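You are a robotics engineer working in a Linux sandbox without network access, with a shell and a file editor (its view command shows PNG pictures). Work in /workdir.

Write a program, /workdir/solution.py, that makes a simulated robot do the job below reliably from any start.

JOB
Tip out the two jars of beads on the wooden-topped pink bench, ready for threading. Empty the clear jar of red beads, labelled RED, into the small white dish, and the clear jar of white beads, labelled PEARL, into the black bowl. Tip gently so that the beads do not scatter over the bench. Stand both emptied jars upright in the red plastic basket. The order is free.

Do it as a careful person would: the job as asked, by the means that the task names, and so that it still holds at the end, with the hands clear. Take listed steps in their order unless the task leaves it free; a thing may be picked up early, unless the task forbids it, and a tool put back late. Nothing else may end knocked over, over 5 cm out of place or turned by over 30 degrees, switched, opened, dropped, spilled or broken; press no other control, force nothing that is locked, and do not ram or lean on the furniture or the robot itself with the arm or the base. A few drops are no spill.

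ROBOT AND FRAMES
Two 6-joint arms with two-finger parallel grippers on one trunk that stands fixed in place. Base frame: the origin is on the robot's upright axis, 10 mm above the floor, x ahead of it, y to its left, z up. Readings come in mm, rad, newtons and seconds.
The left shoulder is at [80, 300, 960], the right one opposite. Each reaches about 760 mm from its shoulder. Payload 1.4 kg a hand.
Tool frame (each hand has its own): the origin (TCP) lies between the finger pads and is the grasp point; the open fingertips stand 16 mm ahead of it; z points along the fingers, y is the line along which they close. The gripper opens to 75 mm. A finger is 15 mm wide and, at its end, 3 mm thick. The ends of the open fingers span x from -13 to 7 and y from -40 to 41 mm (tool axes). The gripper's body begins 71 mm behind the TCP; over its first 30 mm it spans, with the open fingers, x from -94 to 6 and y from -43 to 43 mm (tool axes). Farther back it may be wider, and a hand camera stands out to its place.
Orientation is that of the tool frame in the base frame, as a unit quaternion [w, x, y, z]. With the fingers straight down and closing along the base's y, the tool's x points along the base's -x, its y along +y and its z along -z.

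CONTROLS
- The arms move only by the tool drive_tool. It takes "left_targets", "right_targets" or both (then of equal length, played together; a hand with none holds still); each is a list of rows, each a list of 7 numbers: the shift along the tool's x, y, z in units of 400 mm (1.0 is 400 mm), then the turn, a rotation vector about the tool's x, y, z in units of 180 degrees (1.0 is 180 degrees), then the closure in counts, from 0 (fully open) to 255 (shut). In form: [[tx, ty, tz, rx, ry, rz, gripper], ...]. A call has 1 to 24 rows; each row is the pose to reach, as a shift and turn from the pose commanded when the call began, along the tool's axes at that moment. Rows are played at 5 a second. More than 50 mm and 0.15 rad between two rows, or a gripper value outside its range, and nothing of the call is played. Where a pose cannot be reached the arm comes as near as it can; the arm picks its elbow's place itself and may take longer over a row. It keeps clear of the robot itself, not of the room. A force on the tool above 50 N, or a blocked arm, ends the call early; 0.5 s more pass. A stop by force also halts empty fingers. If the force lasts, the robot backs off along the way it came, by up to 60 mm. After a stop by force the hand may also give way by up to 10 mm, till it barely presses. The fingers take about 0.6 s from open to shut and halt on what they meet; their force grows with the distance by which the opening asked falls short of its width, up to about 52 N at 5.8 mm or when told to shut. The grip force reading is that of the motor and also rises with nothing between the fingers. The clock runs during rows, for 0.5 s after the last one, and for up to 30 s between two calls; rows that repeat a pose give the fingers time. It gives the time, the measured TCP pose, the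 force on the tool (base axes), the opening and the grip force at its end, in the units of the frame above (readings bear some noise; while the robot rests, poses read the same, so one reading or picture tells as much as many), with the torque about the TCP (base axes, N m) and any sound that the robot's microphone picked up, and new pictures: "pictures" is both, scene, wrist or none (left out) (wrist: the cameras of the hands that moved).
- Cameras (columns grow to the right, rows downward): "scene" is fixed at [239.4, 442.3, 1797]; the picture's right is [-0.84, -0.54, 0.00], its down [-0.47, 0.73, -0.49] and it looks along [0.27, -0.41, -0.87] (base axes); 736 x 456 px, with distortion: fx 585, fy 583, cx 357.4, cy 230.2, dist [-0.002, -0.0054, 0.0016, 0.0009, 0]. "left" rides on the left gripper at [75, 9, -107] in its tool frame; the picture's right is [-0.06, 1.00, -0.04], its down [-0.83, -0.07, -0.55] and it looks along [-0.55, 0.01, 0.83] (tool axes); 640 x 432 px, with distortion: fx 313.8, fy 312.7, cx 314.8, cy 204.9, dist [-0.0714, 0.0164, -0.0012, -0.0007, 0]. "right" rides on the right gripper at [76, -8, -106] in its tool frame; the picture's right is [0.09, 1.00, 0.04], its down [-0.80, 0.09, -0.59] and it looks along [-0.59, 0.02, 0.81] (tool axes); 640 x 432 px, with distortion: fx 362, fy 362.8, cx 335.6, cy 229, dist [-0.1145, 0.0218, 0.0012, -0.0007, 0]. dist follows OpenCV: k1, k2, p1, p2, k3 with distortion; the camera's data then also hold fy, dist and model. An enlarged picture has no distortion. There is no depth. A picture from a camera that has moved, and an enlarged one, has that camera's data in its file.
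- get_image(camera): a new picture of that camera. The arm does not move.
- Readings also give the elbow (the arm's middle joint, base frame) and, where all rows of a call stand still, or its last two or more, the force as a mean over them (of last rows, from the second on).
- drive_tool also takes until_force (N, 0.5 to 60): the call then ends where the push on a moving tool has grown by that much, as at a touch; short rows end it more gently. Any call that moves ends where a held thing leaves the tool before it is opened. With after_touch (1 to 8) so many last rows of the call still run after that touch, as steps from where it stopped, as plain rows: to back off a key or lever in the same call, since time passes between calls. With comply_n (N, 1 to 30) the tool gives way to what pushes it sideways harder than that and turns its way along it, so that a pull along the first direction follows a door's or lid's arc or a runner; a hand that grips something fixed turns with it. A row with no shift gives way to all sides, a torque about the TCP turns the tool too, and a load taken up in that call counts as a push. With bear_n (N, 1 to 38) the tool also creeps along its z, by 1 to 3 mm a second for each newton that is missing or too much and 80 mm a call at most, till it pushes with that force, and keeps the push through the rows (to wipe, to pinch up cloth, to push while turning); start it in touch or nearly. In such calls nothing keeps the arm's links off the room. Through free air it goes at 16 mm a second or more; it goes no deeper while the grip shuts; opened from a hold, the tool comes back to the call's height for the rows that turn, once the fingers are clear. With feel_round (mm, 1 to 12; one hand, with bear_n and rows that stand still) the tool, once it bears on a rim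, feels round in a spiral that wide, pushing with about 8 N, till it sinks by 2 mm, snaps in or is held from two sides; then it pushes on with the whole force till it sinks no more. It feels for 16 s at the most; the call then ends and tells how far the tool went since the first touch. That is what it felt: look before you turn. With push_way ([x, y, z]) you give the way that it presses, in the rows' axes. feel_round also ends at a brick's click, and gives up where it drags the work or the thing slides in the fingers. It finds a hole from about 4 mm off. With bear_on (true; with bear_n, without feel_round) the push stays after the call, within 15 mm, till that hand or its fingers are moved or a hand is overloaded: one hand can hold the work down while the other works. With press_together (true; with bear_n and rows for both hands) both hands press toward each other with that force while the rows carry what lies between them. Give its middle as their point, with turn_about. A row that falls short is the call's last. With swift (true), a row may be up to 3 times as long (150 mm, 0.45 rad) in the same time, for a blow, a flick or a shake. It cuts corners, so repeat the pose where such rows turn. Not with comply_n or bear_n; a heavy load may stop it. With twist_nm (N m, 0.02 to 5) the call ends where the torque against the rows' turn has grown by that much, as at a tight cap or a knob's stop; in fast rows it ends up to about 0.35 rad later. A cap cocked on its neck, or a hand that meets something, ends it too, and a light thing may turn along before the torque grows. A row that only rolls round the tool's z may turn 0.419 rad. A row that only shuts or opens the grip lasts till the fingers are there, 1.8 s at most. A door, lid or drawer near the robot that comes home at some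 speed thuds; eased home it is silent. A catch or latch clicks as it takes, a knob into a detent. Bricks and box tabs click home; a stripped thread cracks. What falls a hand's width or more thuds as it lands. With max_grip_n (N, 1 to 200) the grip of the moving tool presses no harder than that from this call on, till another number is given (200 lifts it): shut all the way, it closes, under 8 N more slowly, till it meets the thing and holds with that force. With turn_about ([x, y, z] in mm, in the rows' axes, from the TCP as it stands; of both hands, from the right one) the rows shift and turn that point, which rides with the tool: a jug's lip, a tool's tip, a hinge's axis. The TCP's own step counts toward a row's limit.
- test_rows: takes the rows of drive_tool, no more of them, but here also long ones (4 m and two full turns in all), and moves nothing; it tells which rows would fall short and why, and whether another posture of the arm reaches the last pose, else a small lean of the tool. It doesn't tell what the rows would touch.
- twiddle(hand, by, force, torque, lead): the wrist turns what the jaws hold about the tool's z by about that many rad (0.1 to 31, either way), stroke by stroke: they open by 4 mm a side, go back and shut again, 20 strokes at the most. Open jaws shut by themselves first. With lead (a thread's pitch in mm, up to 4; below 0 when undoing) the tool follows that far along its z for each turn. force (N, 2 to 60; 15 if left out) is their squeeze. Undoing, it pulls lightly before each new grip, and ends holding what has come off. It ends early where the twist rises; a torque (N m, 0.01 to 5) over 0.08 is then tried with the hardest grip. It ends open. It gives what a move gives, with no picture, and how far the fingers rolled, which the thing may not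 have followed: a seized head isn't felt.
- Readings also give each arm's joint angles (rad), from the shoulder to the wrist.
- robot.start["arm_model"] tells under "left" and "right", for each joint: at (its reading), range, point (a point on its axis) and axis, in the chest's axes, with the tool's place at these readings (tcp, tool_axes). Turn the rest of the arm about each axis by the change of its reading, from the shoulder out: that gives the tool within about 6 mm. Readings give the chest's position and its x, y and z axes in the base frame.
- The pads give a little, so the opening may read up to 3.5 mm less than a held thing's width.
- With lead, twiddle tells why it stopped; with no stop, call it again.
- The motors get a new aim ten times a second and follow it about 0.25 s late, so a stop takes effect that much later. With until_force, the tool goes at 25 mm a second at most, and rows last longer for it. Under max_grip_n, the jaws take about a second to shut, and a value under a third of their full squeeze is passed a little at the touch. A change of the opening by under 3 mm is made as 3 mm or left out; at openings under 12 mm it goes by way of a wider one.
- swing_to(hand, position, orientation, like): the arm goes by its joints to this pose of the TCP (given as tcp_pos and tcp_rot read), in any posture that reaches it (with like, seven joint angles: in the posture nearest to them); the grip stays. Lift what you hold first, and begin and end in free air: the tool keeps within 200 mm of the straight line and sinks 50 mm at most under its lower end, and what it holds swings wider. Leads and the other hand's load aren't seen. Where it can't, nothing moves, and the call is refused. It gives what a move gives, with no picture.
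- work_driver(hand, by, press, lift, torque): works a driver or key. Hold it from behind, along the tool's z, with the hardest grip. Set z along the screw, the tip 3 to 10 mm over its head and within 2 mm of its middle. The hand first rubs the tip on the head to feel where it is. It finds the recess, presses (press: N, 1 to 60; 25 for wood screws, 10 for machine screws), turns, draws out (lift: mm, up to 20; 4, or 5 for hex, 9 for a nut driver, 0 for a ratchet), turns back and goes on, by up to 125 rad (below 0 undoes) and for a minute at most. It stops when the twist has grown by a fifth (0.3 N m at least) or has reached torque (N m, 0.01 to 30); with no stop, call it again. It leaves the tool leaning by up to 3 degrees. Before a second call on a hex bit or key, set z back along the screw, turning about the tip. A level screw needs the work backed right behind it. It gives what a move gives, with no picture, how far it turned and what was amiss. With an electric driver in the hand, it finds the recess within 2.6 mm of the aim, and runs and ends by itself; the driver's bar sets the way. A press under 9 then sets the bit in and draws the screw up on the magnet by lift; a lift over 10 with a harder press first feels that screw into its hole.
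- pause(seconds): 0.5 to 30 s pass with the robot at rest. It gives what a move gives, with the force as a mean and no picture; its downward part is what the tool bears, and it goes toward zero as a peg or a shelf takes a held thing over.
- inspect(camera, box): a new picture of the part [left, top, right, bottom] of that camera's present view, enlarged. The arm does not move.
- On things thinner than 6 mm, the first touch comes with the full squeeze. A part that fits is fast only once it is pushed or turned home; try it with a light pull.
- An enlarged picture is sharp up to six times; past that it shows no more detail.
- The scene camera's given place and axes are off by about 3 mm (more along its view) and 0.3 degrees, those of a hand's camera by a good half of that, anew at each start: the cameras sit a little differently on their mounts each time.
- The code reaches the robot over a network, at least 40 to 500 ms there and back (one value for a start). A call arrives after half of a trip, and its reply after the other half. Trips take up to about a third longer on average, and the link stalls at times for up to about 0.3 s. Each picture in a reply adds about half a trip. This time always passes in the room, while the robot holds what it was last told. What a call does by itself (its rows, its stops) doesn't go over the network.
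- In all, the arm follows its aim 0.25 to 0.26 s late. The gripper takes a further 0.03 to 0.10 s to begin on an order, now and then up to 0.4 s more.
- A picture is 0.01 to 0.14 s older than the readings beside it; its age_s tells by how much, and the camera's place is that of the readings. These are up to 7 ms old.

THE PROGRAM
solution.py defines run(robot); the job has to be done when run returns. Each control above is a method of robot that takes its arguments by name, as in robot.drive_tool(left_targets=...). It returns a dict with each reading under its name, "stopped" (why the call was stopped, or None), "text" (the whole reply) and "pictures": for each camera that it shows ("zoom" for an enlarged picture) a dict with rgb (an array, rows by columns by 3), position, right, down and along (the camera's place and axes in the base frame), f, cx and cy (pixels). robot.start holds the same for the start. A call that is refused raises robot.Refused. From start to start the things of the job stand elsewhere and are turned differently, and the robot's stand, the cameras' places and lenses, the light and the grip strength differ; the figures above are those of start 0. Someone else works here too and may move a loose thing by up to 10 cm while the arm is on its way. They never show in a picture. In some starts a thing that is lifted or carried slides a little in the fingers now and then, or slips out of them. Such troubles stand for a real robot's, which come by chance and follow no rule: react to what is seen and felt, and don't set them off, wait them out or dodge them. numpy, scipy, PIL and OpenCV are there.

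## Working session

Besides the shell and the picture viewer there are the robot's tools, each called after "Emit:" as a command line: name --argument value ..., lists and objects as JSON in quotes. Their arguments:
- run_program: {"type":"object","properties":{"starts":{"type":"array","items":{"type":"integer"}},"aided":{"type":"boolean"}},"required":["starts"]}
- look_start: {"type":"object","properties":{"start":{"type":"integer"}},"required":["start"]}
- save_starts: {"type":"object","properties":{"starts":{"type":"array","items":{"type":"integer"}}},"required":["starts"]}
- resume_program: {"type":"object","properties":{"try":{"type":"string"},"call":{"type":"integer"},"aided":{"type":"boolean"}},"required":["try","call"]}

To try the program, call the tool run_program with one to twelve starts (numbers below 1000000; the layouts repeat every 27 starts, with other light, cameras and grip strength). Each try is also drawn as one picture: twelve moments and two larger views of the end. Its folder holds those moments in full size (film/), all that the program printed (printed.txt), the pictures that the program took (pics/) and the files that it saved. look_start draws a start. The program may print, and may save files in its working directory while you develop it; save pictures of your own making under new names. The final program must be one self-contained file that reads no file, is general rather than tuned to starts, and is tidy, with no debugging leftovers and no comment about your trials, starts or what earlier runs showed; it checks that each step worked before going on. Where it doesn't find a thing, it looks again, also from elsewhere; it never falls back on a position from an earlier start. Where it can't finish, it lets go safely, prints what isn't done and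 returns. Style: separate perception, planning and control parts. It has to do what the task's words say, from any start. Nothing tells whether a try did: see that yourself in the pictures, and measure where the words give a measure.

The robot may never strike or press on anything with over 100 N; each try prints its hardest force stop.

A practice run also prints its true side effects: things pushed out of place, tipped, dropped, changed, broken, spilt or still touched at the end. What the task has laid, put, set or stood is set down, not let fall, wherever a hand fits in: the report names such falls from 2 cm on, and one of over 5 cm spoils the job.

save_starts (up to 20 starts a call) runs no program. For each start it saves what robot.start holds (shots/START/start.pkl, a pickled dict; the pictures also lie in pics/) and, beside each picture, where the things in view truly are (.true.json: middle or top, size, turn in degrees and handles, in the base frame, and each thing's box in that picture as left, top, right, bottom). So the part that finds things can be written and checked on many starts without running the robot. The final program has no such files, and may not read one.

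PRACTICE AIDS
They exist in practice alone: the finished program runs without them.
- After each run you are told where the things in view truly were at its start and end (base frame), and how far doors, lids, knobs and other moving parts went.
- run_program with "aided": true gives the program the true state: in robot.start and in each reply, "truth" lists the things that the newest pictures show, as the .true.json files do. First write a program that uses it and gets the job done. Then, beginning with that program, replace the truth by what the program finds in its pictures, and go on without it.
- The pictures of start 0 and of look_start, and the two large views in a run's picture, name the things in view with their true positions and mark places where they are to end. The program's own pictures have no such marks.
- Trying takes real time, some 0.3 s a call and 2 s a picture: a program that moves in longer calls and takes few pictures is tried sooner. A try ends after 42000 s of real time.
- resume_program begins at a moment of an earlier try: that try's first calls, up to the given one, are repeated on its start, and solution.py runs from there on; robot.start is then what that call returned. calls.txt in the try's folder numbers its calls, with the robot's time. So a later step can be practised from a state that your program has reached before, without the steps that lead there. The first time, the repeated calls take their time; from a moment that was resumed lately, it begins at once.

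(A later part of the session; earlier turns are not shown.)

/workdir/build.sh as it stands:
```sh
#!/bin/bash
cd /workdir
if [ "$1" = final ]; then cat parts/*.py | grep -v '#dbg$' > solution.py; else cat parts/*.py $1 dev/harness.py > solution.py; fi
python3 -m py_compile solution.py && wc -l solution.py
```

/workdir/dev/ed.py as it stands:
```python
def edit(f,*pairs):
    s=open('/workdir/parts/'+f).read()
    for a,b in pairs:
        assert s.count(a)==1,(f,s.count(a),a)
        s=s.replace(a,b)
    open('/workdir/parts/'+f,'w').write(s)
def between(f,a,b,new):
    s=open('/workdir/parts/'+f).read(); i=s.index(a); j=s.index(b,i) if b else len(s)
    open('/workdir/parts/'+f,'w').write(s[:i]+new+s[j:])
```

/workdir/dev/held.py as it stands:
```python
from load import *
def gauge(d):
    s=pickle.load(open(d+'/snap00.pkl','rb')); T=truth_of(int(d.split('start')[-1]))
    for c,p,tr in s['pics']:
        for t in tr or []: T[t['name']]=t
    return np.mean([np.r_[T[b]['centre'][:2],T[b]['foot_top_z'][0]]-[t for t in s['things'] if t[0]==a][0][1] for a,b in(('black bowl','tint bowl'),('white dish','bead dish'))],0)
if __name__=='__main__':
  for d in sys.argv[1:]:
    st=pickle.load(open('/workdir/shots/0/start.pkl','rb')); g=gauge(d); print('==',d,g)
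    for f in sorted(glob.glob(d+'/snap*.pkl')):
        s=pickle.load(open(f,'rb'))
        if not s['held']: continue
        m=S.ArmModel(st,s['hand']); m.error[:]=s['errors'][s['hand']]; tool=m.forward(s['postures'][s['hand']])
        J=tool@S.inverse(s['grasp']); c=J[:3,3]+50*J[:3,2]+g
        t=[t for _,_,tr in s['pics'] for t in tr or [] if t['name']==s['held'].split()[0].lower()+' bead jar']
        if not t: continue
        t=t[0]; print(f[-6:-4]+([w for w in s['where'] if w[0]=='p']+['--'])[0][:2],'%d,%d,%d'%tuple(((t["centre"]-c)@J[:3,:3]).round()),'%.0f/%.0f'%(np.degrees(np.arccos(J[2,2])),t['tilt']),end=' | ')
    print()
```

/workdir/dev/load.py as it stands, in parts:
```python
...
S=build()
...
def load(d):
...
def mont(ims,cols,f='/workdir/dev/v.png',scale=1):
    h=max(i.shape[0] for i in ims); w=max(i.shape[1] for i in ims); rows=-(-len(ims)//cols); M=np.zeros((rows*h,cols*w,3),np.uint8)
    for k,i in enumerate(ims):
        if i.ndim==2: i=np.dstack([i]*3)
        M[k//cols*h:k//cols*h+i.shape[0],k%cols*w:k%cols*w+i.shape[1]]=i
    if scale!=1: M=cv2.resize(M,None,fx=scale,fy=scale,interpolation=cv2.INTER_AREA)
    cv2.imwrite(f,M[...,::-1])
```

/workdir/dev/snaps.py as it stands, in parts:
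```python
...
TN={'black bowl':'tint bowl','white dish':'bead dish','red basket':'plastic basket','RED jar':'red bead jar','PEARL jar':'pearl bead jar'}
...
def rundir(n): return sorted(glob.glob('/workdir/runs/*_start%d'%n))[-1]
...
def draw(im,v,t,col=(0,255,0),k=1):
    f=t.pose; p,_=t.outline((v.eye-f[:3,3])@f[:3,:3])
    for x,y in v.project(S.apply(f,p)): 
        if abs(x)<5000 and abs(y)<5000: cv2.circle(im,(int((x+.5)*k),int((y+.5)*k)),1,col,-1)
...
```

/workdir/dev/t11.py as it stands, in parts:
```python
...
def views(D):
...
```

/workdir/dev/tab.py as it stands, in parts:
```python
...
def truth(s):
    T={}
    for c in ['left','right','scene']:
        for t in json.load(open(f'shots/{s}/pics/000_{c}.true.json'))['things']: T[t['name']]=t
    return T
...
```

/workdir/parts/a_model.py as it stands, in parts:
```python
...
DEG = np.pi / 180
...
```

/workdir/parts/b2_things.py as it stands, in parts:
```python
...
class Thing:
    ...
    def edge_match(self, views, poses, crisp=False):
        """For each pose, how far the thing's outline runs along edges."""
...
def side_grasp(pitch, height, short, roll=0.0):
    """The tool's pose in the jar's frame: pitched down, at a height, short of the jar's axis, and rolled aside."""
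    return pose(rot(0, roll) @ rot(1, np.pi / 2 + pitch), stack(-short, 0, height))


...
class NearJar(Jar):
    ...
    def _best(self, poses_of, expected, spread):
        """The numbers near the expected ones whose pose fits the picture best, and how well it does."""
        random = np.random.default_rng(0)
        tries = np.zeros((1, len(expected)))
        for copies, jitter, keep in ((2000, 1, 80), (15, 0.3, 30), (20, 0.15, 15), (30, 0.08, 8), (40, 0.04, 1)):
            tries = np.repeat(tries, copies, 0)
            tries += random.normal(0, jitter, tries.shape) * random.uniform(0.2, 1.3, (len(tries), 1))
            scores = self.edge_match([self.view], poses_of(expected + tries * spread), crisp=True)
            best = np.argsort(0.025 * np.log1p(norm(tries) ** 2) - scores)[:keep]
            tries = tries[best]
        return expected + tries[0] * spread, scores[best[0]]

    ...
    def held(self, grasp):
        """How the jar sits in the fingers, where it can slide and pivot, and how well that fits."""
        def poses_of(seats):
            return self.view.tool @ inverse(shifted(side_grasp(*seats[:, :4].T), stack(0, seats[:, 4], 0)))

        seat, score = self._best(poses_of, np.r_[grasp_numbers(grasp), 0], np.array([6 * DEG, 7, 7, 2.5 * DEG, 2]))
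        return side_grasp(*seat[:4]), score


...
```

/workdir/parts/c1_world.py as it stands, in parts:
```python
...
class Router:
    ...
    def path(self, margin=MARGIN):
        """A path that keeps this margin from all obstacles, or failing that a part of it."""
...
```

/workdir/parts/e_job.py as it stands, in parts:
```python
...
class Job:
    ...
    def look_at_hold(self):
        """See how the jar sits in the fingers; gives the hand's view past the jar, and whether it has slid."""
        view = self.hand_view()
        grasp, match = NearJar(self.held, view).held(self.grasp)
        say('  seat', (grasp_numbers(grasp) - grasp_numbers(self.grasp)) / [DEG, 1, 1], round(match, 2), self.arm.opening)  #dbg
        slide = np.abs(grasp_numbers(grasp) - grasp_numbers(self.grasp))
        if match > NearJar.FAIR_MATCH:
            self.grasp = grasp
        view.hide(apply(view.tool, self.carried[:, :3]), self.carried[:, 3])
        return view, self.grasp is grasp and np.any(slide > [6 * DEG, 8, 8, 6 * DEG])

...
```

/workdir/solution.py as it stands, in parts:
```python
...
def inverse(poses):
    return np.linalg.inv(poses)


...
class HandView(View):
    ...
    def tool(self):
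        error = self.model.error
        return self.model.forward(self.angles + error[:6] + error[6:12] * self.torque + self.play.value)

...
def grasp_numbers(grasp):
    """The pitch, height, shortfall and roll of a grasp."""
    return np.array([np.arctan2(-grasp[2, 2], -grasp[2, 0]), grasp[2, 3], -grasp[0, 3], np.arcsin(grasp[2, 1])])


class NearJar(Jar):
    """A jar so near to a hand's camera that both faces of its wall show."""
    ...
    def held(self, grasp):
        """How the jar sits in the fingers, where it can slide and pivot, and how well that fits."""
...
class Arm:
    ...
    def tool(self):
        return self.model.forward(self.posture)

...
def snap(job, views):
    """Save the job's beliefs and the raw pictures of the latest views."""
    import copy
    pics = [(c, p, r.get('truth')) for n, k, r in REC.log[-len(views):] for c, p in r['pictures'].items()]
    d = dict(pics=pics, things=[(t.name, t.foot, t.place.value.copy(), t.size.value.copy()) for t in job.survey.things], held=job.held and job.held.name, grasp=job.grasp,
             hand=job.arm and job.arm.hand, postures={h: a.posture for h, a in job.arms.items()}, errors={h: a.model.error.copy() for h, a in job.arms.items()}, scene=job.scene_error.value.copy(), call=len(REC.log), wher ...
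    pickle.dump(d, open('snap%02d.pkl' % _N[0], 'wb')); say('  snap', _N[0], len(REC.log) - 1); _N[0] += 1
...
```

```bash
cd /workdir/dev && sed -i 's|/ \[DEG, 1, 1\]|/ [DEG, 1, 1, DEG]|' ../parts/e_job.py && cat > t37.py <<'E'
from snaps import *
S.say=lambda *a:0; E=[]; ids=[]
for n in map(int,sys.argv[1:]):
    d=rundir(n); g0=gauge(d); g=None
    for k in range(len(glob.glob(d+'/snap*'))):
        s=pickle.load(open(d+'/snap%02d.pkl'%k,'rb'))
        if not s['held']: g=None; continue
        o=snap(n,k); v=o.views[-1]; t=o.truth.get(TN[o.held.name])
        if not isinstance(v,S.HandView) or not t: continue
        g,sc=S.NearJar(o.held,v).held(o.grasp if g is None else g); P=v.tool@S.inverse(g)
        E.append(np.r_[(t['centre']-g0-P[:3,3]-50*P[:3,2])@P[:3,:3],t['tilt']-np.arccos(P[2,2])/S.DEG,S.grasp_numbers(g)[3]/S.DEG,sc]); ids.append((n,k))
E=np.array(E); print(len(E),np.median(E,0),E.std(0),np.percentile(abs(E[:,4]),[50,90]))
for i,e in zip(ids,E):
    if (abs(e[:5])>[8,8,8,4,3]).any(): print(i,e)
E
python3 t37.py 110 114 115 117 120 129; cd ..; ./build.sh; python3 -m pyflakes solution.py 2>&1 | head
```

```text
118 [-1.39 -0.03 -0.77 -0.29 -0.03  0.31] [4.   1.65 3.51 1.62 0.88 0.06] [0.44 1.45]
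(110, 3) [ 0.08  0.1   8.13 -1.67  0.54  0.31]
(115, 25) [ 9.52  4.26 10.2  -1.69 -1.44  0.17]
(115, 26) [12.03  2.36  6.28  0.73 -2.48  0.19]
(115, 27) [10.    2.49  6.7  -1.04 -2.98  0.17]
(115, 28) [10.77  2.77  6.72 -1.91 -1.71  0.2 ]
(115, 29) [15.16  3.26 -7.39 -7.64 -1.88  0.2 ]
(115, 30) [17.95  2.69 -7.15 -9.99 -2.21  0.2 ]
(117, 20) [-0.99  1.    9.05 -1.69  0.34  0.34]
(129, 35) [-6.83  2.94 -6.97 -8.68  3.41  0.24]
1941 solution.py
python3.13: No module named pyflakes
```

```bash
cd /workdir/dev && cat > t38.py <<'E'
from snaps import *
S.say=lambda *a:0; D=S.DEG; ims=[]
for n,k in((115,25),(115,26),(115,29),(129,35)):
    o=snap(n,k); v=o.views[-1]; g0=snap(115,25).grasp if n==115 else o.grasp; R=[]
    for roll in(-9,-5,0,0.3,5,9):
        x=S.grasp_numbers(g0); x[3]=roll*D; t0=time.time(); g,sc=S.NearJar(o.held,v).held(S.side_grasp(*x)); R.append((sc,g)); print(n,k,roll,S.grasp_numbers(g)/[D,1,1,D],round(sc,2),round(time.time()-t0,2))
    g=max(R,key=lambda r:r[0])[1]; im=v.rgb.copy(); draw(im,v,types.SimpleNamespace(pose=v.tool@S.inverse(g),outline=S.NearJar(o.held,v).outline)); ims.append(im)
mont(ims,2)
E
python3 t38.py
```

```text
115 25 -9 [35.89 86.53  0.04 -8.42] 0.29 0.19
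115 25 -5 [35.67 86.53  0.29 -8.27] 0.29 0.13
115 25 0 [25.85 94.08 -5.01 -1.44] 0.17 0.13
115 25 0.3 [ 31.34  75.03 -14.52  -1.43] 0.17 0.13
115 25 5 [33.62 82.79 -1.3   3.12] 0.1 0.13
115 25 9 [34.35 83.7  -3.87  8.43] 0.08 0.13
115 26 -9 [36.1  85.73 -0.45 -9.15] 0.41 0.15
115 26 -5 [36.66 85.52 -1.24 -8.62] 0.4 0.14
115 26 0 [40.62 79.01 -2.33  0.95] 0.19 0.13
115 26 0.3 [32.77 83.7  -4.39 -0.23] 0.17 0.14
115 26 5 [39.57 79.21 -1.23  1.27] 0.19 0.13
115 26 9 [49.4  73.9  -0.5   4.38] 0.19 0.13
115 29 -9 [35.72 86.57 -0.12 -9.17] 0.36 0.15
115 29 -5 [36.12 86.58 -0.37 -8.73] 0.34 0.13
115 29 0 [39.05 77.55 -2.3  -4.89] 0.22 0.13
115 29 0.3 [39.22 77.53 -2.19 -4.77] 0.22 0.13
115 29 5 [41.53 76.11 -4.72  1.23] 0.15 0.13
115 29 9 [33.42 88.43 -2.94  8.45] 0.09 0.13
129 35 -9 [21.98 82.28  0.57 -7.51] 0.2 0.15
129 35 -5 [21.64 82.33  0.42 -7.33] 0.2 0.13
129 35 0 [23.94 82.39  1.69  4.09] 0.25 0.13
129 35 0.3 [24.27 82.27  2.09  3.86] 0.24 0.13
129 35 5 [23.72 81.43  3.61  4.23] 0.24 0.13
129 35 9 [15.13 89.24 -0.89  8.43] 0.18 0.14
```

View /workdir/dev/v.png

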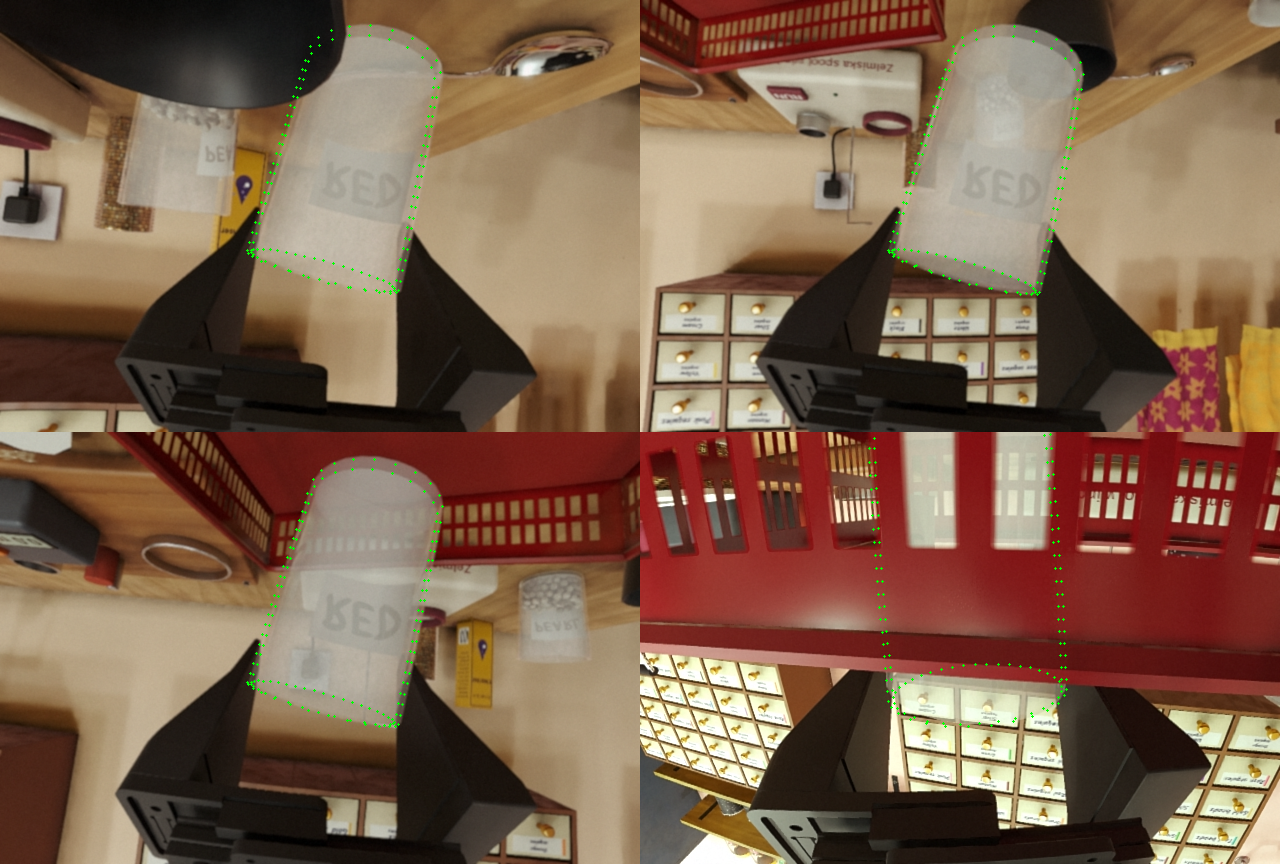

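```bash
cd /workdir/dev && cat > /tmp/p.py <<'E'
import sys; sys.path.insert(0,'/workdir/dev')
from ed import *
edit('b2_things.py',('((2000, 1, 80), (15, 0.3, 30), (20, 0.15, 15), (30, 0.08, 8), (40, 0.04, 1))','((6000, 1, 250), (12, 0.3, 80), (15, 0.15, 25), (25, 0.08, 8), (40, 0.04, 1))'),
('''            scores = self.edge_match([self.view], poses_of(expected + tries * spread), crisp=True)
''','''            scores = np.concatenate([self.edge_match([self.view], poses_of(expected + part * spread), crisp=True)
                                     for part in np.array_split(tries, 10)])
'''),('2.5 * DEG, 2]','4 * DEG, 1.5]'))
E
python3 /tmp/p.py; time python3 t37.py 110 114 115 117 120 129; cd ..; ./build.sh
```

```text
118 [-1.35 -0.15 -1.02 -0.15 -0.03  0.32] [2.2  1.53 3.08 0.92 2.18 0.05] [0.47 1.61]
(110, 3) [ 0.18  0.17  8.15 -1.6   0.66  0.31]
(115, 25) [-0.55  0.38  1.7   1.65 -7.92  0.26]
(115, 26) [-0.7  -1.91 -1.97  0.04 -8.96  0.41]
(115, 27) [ 0.05 -1.73 -1.    0.25 -9.37  0.3 ]
(115, 28) [-0.73 -2.57 -1.37 -0.11 -9.85  0.33]
(115, 29) [-0.39 -1.78 -1.02  0.03 -9.53  0.35]
(115, 30) [ 0.32 -1.83 -0.98 -0.15 -9.09  0.3 ]
(117, 20) [-1.01  1.03  9.09 -1.58  0.4   0.34]
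(117, 32) [-2.91  3.89 -2.98 -1.06  3.27  0.26]
1942 solution.py
real	0m42.604s
user	0m42.530s
sys	0m0.256s
```

Emit:
run_program --starts '[140,150,157,159,161,154]' --aided true

```text
start 140: the program ran to its end; ended at 256 s after 129 calls; force stops 0; side effects: none; picture: runs/013_start140/film.png
truly, at the start (base frame, mm): red bead jar middle [263.0, -865.0, 892.0], turned 72.0 degrees; bead dish middle [447.0, -515.0, 862.0], turned 103.0 degrees; narrow red basket top [21.0, -605.0, 846.0], turned -88.0 degrees; pearl bead jar middle [366.0, -929.0, 892.0], turned 147.0 degrees; tint bowl middle [331.0, -704.0, 870.0], turned 112.0 degrees; talc tin middle [262.0, -535.0, 903.0], turned -99.0 degrees; bead spoon middle [449.0, -737.0, 849.0], turned 118.0 degrees
truly, at the end (base frame, mm): red bead jar middle [-48.0, -638.0, 896.0], turned 107.0 degrees; bead dish middle [447.0, -515.0, 862.0], turned 103.0 degrees; pearl bead jar middle [61.0, -575.0, 896.0], turned 158.0 degrees; tint bowl middle [331.0, -704.0, 870.0], turned 112.0 degrees; talc tin middle [262.0, -535.0, 903.0], turned -99.0 degrees; plastic basket middle [21.0, -605.0, 872.0], turned -88.0 degrees
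truly, parts that move: spool winder switch slides from 0 (shut) to 2 (open) mm: -0 at the start, -0 to -0 on the way, -0 at the end; spool winder spindle turns from 0 (shut) to 360 (open) degrees: -0 at the start, -0 to -0 on the way, -0 at the end; white sequins drawer slides from 0 (shut) to 115 (open) mm: 0 at the start, 0 to 0 on the way, 0 at the end; black sequins drawer slides from 0 (shut) to 115 (open) mm: -0 at the start, -0 to -0 on the way, -0 at the end; purple sequins drawer slides from 0 (shut) to 115 (open) mm: 0 at the start, 0 to 0 on the way, 0 at the end; orange sequins drawer slides from 0 (shut) to 115 (open) mm: 0 at the start, 0 to 0 on the way, 0 at the end; blue sequins drawer slides from 0 (shut) to 115 (open) mm: -0 at the start, -0 to -0 on the way, -0 at the end; rose sequins drawer slides from 0 (shut) to 115 (open) mm: 0 at the start, 0 to 0 on the way, 0 at the end

start 150: the program ran to its end; ended at 283 s after 133 calls; force stops 0; side effects: none; picture: runs/013_start150/film.png
truly, at the start (base frame, mm): red bead jar middle [342.0, 923.0, 890.0], turned 176.0 degrees; bead dish middle [89.0, 621.0, 861.0], turned -139.0 degrees; narrow red basket top [378.0, 416.0, 844.0], turned 36.0 degrees; pearl bead jar middle [407.0, 782.0, 890.0], turned 154.0 degrees; tint bowl middle [281.0, 654.0, 868.0], turned 47.0 degrees; plastic basket middle [378.0, 416.0, 871.0], turned 36.0 degrees; lace roll middle [553.0, 191.0, 855.0], turned -118.0 degrees; spool winder switch middle [534.0, 482.0, 892.0], slid to -0.0 (shut 0.0, open 2.0); empty spool middle [594.0, 73.0, 868.0], turned -165.0 degrees; thread spool winder middle [528.0, 553.0, 942.0], turned -46.0 degrees; empty spool middle [648.0, 72.0, 868.0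], turned -136.0 degrees; lace bench second upper drawer middle [545.0, 282.0, 574.0], slid to 0.0 (shut 0.0, open 340.0); spool winder spindle middle [584.0, 537.0, 901.0], turned to -0.0 degrees (shut 0.0, open 360.0); lace meter zero key middle [723.0, 197.0, 902.0], slid to -0.0 (shut 0.0, open 2.0); card core middle [689.0, 15.0, 868.0], turned -136.0 degrees; thread cone middle [759.0, -43.0, 895.0], turned -136.0 degrees
truly, at the end (base frame, mm): red bead jar middle [414.0, 368.0, 895.0], turned 158.0 degrees; bead dish middle [89.0, 621.0, 861.0], turned -139.0 degrees; narrow red basket top [378.0, 416.0, 844.0], turned 36.0 degrees; pearl bead jar middle [350.0, 464.0, 895.0], turned 117.0 degrees; tint bowl middle [281.0, 654.0, 868.0], turned 47.0 degrees; plastic basket middle [378.0, 416.0, 871.0], turned 36.0 degrees; spool winder switch middle [534.0, 482.0, 892.0], slid to -0.0 (shut 0.0, open 2.0); lace roll middle [553.0, 191.0, 855.0], turned -118.0 degrees
truly, parts that move: spool winder switch slides from 0 (shut) to 2 (open) mm: -0 at the start, -0 to -0 on the way, -0 at the end; lace bench second upper drawer slides from 0 (shut) to 340 (open) mm: 0 at the start, 0 to 0 on the way, 0 at the end; spool winder spindle turns from 0 (shut) to 360 (open) degrees: -0 at the start, -0 to -0 on the way, -0 at the end; lace meter zero key slides from 0 (shut) to 2 (open) mm: -0 at the start, -0 to -0 on the way, -0 at the end; black sequins drawer slides from 0 (shut) to 115 (open) mm: 0 at the start, 0 to 0 on the way, 0 at the end; white sequins drawer slides from 0 (shut) to 115 (open) mm: 0 at the start, 0 to 0 on the way, 0 at the end; blue sequins drawer slides from 0 (shut) to 115 (open) mm: -0 at the start, -0 to -0 on the way, -0 at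 the end; gold sequins drawer slides from 0 (shut) to 115 (open) mm: 0 at the start, 0 to 0 on the way, 0 at the end

start 157: the program ran to its end; ended at 274 s after 142 calls; force stops 0; side effects: none; picture: runs/013_start157/film.png
truly, at the start (base frame, mm): red bead jar middle [663.0, 733.0, 891.0], turned -174.0 degrees; bead dish middle [369.0, 476.0, 861.0], turned -71.0 degrees; pearl bead jar middle [523.0, 568.0, 891.0], turned -144.0 degrees; tint bowl middle [492.0, 374.0, 868.0], turned 174.0 degrees; plastic basket middle [590.0, 177.0, 871.0], turned -129.0 degrees; bead spoon middle [449.0, 602.0, 848.0], turned -148.0 degrees; bangle set middle [685.0, 507.0, 894.0], turned -69.0 degrees; spool winder switch middle [791.0, 263.0, 893.0], slid to -0.0 (shut 0.0, open 2.0); thread spool winder middle [791.0, 334.0, 942.0], turned -51.0 degrees; spool winder spindle middle [846.0, 314.0, 901.0], turned to -0.0 degrees (shut 0.0, open 360.0)
truly, at the end (base frame, mm): red bead jar middle [520.0, 199.0, 895.0], turned 153.0 degrees; bead dish middle [369.0, 476.0, 861.0], turned -71.0 degrees; pearl bead jar middle [620.0, 155.0, 895.0], turned -97.0 degrees; tint bowl middle [492.0, 374.0, 868.0], turned 174.0 degrees; bead spoon middle [449.0, 602.0, 848.0], turned -148.0 degrees
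truly, parts that move: spool winder switch slides from 0 (shut) to 2 (open) mm: -0 at the start, -0 to -0 on the way, -0 at the end; spool winder spindle turns from 0 (shut) to 360 (open) degrees: -0 at the start, -0 to -0 on the way, -0 at the end; orange sequins drawer slides from 0 (shut) to 115 (open) mm: 0 at the start, 0 to 0 on the way, 0 at the end; rose sequins drawer slides from 0 (shut) to 115 (open) mm: 0 at the start, 0 to 0 on the way, 0 at the end; white sequins drawer slides from 0 (shut) to 115 (open) mm: 0 at the start, 0 to 0 on the way, 0 at the end; purple sequins drawer slides from 0 (shut) to 115 (open) mm: 0 at the start, 0 to 0 on the way, 0 at the end; black sequins drawer slides from 0 (shut) to 115 (open) mm: 0 at the start, 0 to 0 on the way, 0 at the end; gold beads drawer slides from 0 (shut) to 115 (open) mm: 0 at the start, 0 to 0 on the way, 0 at the end
Planning anew: the black bowl has been moved.

start 159: the program ran to its end; ended at 435 s after 224 calls; force stops 0; side effects: delivery item tipped; delivery item was pushed out of place; picture: runs/013_start159/film.png
truly, at the start (base frame, mm): red bead jar middle [773.0, 5.0, 904.0], turned 134.0 degrees; bead dish middle [429.0, 148.0, 874.0], turned 170.0 degrees; narrow red basket top [427.0, -297.0, 858.0], turned -179.0 degrees; pearl bead jar middle [724.0, -128.0, 904.0], turned -111.0 degrees; tint bowl middle [467.0, -11.0, 882.0], turned 49.0 degrees; plastic basket middle [427.0, -297.0, 884.0], turned -179.0 degrees; spool winder switch middle [583.0, -334.0, 906.0], slid to -0.0 (shut 0.0, open 2.0); lace roll middle [377.0, -523.0, 868.0], turned 167.0 degrees; thread spool winder middle [633.0, -284.0, 955.0], turned -96.0 degrees; bead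 spoon middle [620.0, 136.0, 861.0], turned 169.0 degrees; spool winder spindle middle [658.0, -337.0, 915.0], turned to -0.0 degrees (shut 0.0, open 360.0); lace bench second upper drawer middle [439.0, -473.0, 588.0], slid to 0.0 (shut 0.0, open 340.0); perfume box middle [625.0, 14.0, 917.0], turned 91.0 degrees; lace meter zero key middle [490.0, -664.0, 916.0], slid to -0.0 (shut 0.0, open 2.0); thread spool winder cord middle [817.0, -350.0, 874.0]
truly, at the end (base frame, mm): red bead jar middle [424.0, -223.0, 908.0], turned 112.0 degrees; bead dish middle [429.0, 148.0, 874.0], turned 170.0 degrees; narrow red basket top [427.0, -297.0, 858.0], turned -179.0 degrees; pearl bead jar middle [435.0, -349.0, 908.0], turned -136.0 degrees; tint bowl middle [467.0, -11.0, 882.0], turned 49.0 degrees; plastic basket middle [427.0, -297.0, 884.0], turned -179.0 degrees; lace roll middle [377.0, -523.0, 868.0], turned 167.0 degrees; spool winder switch middle [583.0, -334.0, 906.0], slid to -0.0 (shut 0.0, open 2.0); empty spool middle [352.0, -638.0, 880.0], turned 174.0 degrees
truly, parts that move: spool winder switch slides from 0 (shut) to 2 (open) mm: -0 at the start, -0 to -0 on the way, -0 at the end; spool winder spindle turns from 0 (shut) to 360 (open) degrees: -0 at the start, -0 to -0 on the way, -0 at the end; lace bench second upper drawer slides from 0 (shut) to 340 (open) mm: 0 at the start, 0 to 0 on the way, 0 at the end; lace meter zero key slides from 0 (shut) to 2 (open) mm: -0 at the start, -0 to -0 on the way, -0 at the end; white sequins drawer slides from 0 (shut) to 115 (open) mm: 0 at the start, 0 to 0 on the way, 0 at the end; black sequins drawer slides from 0 (shut) to 115 (open) mm: 0 at the start, 0 to 0 on the way, 0 at the end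; orange sequins drawer slides from 0 (shut) to 115 (open) mm: 0 at the start, 0 to 0 on the way, 0 at the end; purple sequins drawer slides from 0 (shut) to 115 (open) mm: 0 at the start, 0 to 0 on the way, 0 at the end
Planning anew: the fingers missed the RED jar.
Planning anew: something on the bench has been moved.

start 161: the program ran to its end; ended at 317 s after 163 calls; force stops 0; side effects: none; picture: runs/013_start161/film.png
truly, at the start (base frame, mm): red bead jar middle [811.0, 186.0, 897.0], turned 167.0 degrees; bead dish middle [426.0, 226.0, 867.0], turned 75.0 degrees; narrow red basket top [441.0, -139.0, 851.0], turned -1.0 degrees; pearl bead jar middle [605.0, 25.0, 897.0], turned 100.0 degrees; tint bowl middle [426.0, 98.0, 874.0], turned 15.0 degrees; lace roll middle [452.0, -439.0, 861.0], turned -150.0 degrees; plastic basket middle [441.0, -139.0, 877.0], turned -1.0 degrees; empty spool middle [402.0, -574.0, 876.0], turned 178.0 degrees; bead spoon middle [594.0, 186.0, 854.0], turned 124.0 degrees; spool winder switch middle [613.0, -257.0, 899.0], slid to -0.0 (shut 0.0, open 2.0); empty spool middle [400.0, -624.0, 876.0], turned 178.0 degrees; lace bench second upper drawer middle [478.0, -404.0, 581.0], slid to 0.0 (shut 0.0, open 340.0); thread spool winder middle [660.0, -203.0, 948.0], turned -92.0 degrees; lace meter zero key middle [541.0, -591.0, 909.0], slid to -0.0 (shut 0.0, open 2.0); spool winder spindle middle [688.0, -254.0, 907.0], turned to -0.0 degrees (shut 0.0, open 360.0); card core middle [387.0, -694.0, 876.0], turned 178.0 degrees
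truly, at the end (base frame, mm): red bead jar middle [445.0, -68.0, 901.0], turned 133.0 degrees; bead dish middle [426.0, 226.0, 867.0], turned 75.0 degrees; narrow red basket top [442.0, -140.0, 851.0], turned -1.0 degrees; pearl bead jar middle [413.0, -199.0, 901.0], turned 131.0 degrees; tint bowl middle [426.0, 98.0, 874.0], turned 15.0 degrees; lace roll middle [452.0, -439.0, 861.0], turned -150.0 degrees; plastic basket middle [442.0, -140.0, 877.0], turned -1.0 degrees; empty spool middle [402.0, -574.0, 876.0], turned 178.0 degrees; empty spool middle [400.0, -624.0, 876.0], turned 178.0 degrees; spool winder switch middle [613.0, -257.0, 899.0], slid to -0.0 (shut 0.0, open 2.0)
truly, parts that move: spool winder switch slides from 0 (shut) to 2 (open) mm: -0 at the start, -0 to -0 on the way, -0 at the end; lace bench second upper drawer slides from 0 (shut) to 340 (open) mm: 0 at the start, 0 to 0 on the way, 0 at the end; lace meter zero key slides from 0 (shut) to 2 (open) mm: -0 at the start, -0 to -0 on the way, -0 at the end; spool winder spindle turns from 0 (shut) to 360 (open) degrees: -0 at the start, -0 to -0 on the way, -0 at the end; white sequins drawer slides from 0 (shut) to 115 (open) mm: 0 at the start, 0 to 0 on the way, 0 at the end; maroon sequins drawer slides from 0 (shut) to 115 (open) mm: 0 at the start, 0 to 0 on the way, 0 at the end; green sequins drawer slides from 0 (shut) to 115 (open) mm: 0 at the start, 0 to 0 on the way, 0 at the end; gold sequins drawer slides from 0 (shut) to 115 (open) mm: 0 at the start, 0 to 0 on the way, 0 at the end

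start 154: the program ran to its end; ended at 394 s after 186 calls; force stops 0; side effects: none; picture: runs/013_start154/film.png
truly, at the start (base frame, mm): red bead jar middle [817.0, 305.0, 903.0], turned -51.0 degrees; bead dish middle [422.0, 288.0, 873.0], turned 103.0 degrees; narrow red basket top [459.0, -113.0, 857.0], turned -2.0 degrees; pearl bead jar middle [681.0, 35.0, 903.0], turned 74.0 degrees; tint bowl middle [431.0, 122.0, 880.0], turned 71.0 degrees; lace roll middle [443.0, -361.0, 868.0], turned -147.0 degrees; plastic basket middle [459.0, -113.0, 883.0], turned -2.0 degrees; empty spool middle [482.0, -483.0, 882.0], turned 170.0 degrees; bead spoon middle [602.0, 309.0, 859.0], turned 175.0 degrees; empty spool middle [442.0, -558.0, 882.0], turned -179.0 degrees; spool winder switch middle [633.0, -179.0, 905.0], slid to -0.0 (shut 0.0, open 2.0); lace meter zero key middle [581.0, -517.0, 915.0], slid to -0.0 (shut 0.0, open 2.0); lace bench second upper drawer middle [507.0, -334.0, 587.0], slid to 0.0 (shut 0.0, open 340.0); thread spool winder middle [677.0, -122.0, 954.0], turned -89.0 degrees; spool winder spindle middle [708.0, -172.0, 913.0], turned to -0.0 degrees (shut 0.0, open 360.0)
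truly, at the end (base frame, mm): red bead jar middle [459.0, -151.0, 907.0], turned -65.0 degrees; bead dish middle [422.0, 288.0, 873.0], turned 103.0 degrees; narrow red basket top [459.0, -113.0, 857.0], turned -2.0 degrees; pearl bead jar middle [433.0, -38.0, 907.0], turned 100.0 degrees; tint bowl middle [431.0, 122.0, 880.0], turned 71.0 degrees; lace roll middle [443.0, -361.0, 868.0], turned -147.0 degrees; plastic basket middle [459.0, -113.0, 883.0], turned -2.0 degrees; empty spool middle [482.0, -483.0, 882.0], turned 170.0 degrees; empty spool middle [442.0, -558.0, 882.0], turned -179.0 degrees; bead spoon middle [602.0, 309.0, 859.0], turned 175.0 degrees
truly, parts that move: spool winder switch slides from 0 (shut) to 2 (open) mm: -0 at the start, -0 to -0 on the way, -0 at the end; lace meter zero key slides from 0 (shut) to 2 (open) mm: -0 at the start, -0 to -0 on the way, -0 at the end; lace bench second upper drawer slides from 0 (shut) to 340 (open) mm: 0 at the start, 0 to 0 on the way, 0 at the end; spool winder spindle turns from 0 (shut) to 360 (open) degrees: -0 at the start, -0 to -0 on the way, -0 at the end; orange sequins drawer slides from 0 (shut) to 115 (open) mm: 0 at the start, 0 to 0 on the way, 0 at the end; white sequins drawer slides from 0 (shut) to 115 (open) mm: 0 at the start, 0 to 0 on the way, 0 at the end; rose sequins drawer slides from 0 (shut) to 115 (open) mm: 0 at the start, 0 to 0 on the way, 0 at the end; gold beads drawer slides from 0 (shut) to 115 (open) mm: 0 at the start, 0 to 0 on the way, 0 at the end
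```

```bash
cd /workdir && ls parts runs && wc -l parts/* && cat build.sh
```

```text
parts:
a_model.py
b1_views.py
b2_things.py
b3_fit.py
b4_bench.py
b5_survey.py
c1_world.py
c2_plan.py
d_control.py
e_job.py

runs:
003_start0
004_start0
004_start17
004_start9
005_start0
006_start0
007_start0
007_start5
008_start55
008_start56
008_start57
008_start58
008_start64
008_start66
008_start68
008_start69
008_start74
008_start75
008_start76
008_start78
009_start0
010_start109
010_start110
010_start111
010_start112
010_start114
010_start115
010_start116
010_start117
010_start118
010_start119
010_start120
010_start121
011_start110
011_start114
011_start115
011_start117
011_start120
011_start129
012_start140
012_start150
012_start154
012_start157
012_start159
012_start161
013_start140
013_start150
013_start154
013_start157
013_start159
013_start161
  272 parts/a_model.py
  138 parts/b1_views.py
  230 parts/b2_things.py
  124 parts/b3_fit.py
  122 parts/b4_bench.py
  127 parts/b5_survey.py
  216 parts/c1_world.py
  150 parts/c2_plan.py
  157 parts/d_control.py
  372 parts/e_job.py
 1908 total
#!/bin/bash
cd /workdir
if [ "$1" = final ]; then cat parts/*.py | grep -v '#dbg$' > solution.py; else cat parts/*.py $1 dev/harness.py > solution.py; fi
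python3 -m py_compile solution.py && wc -l solution.py
```

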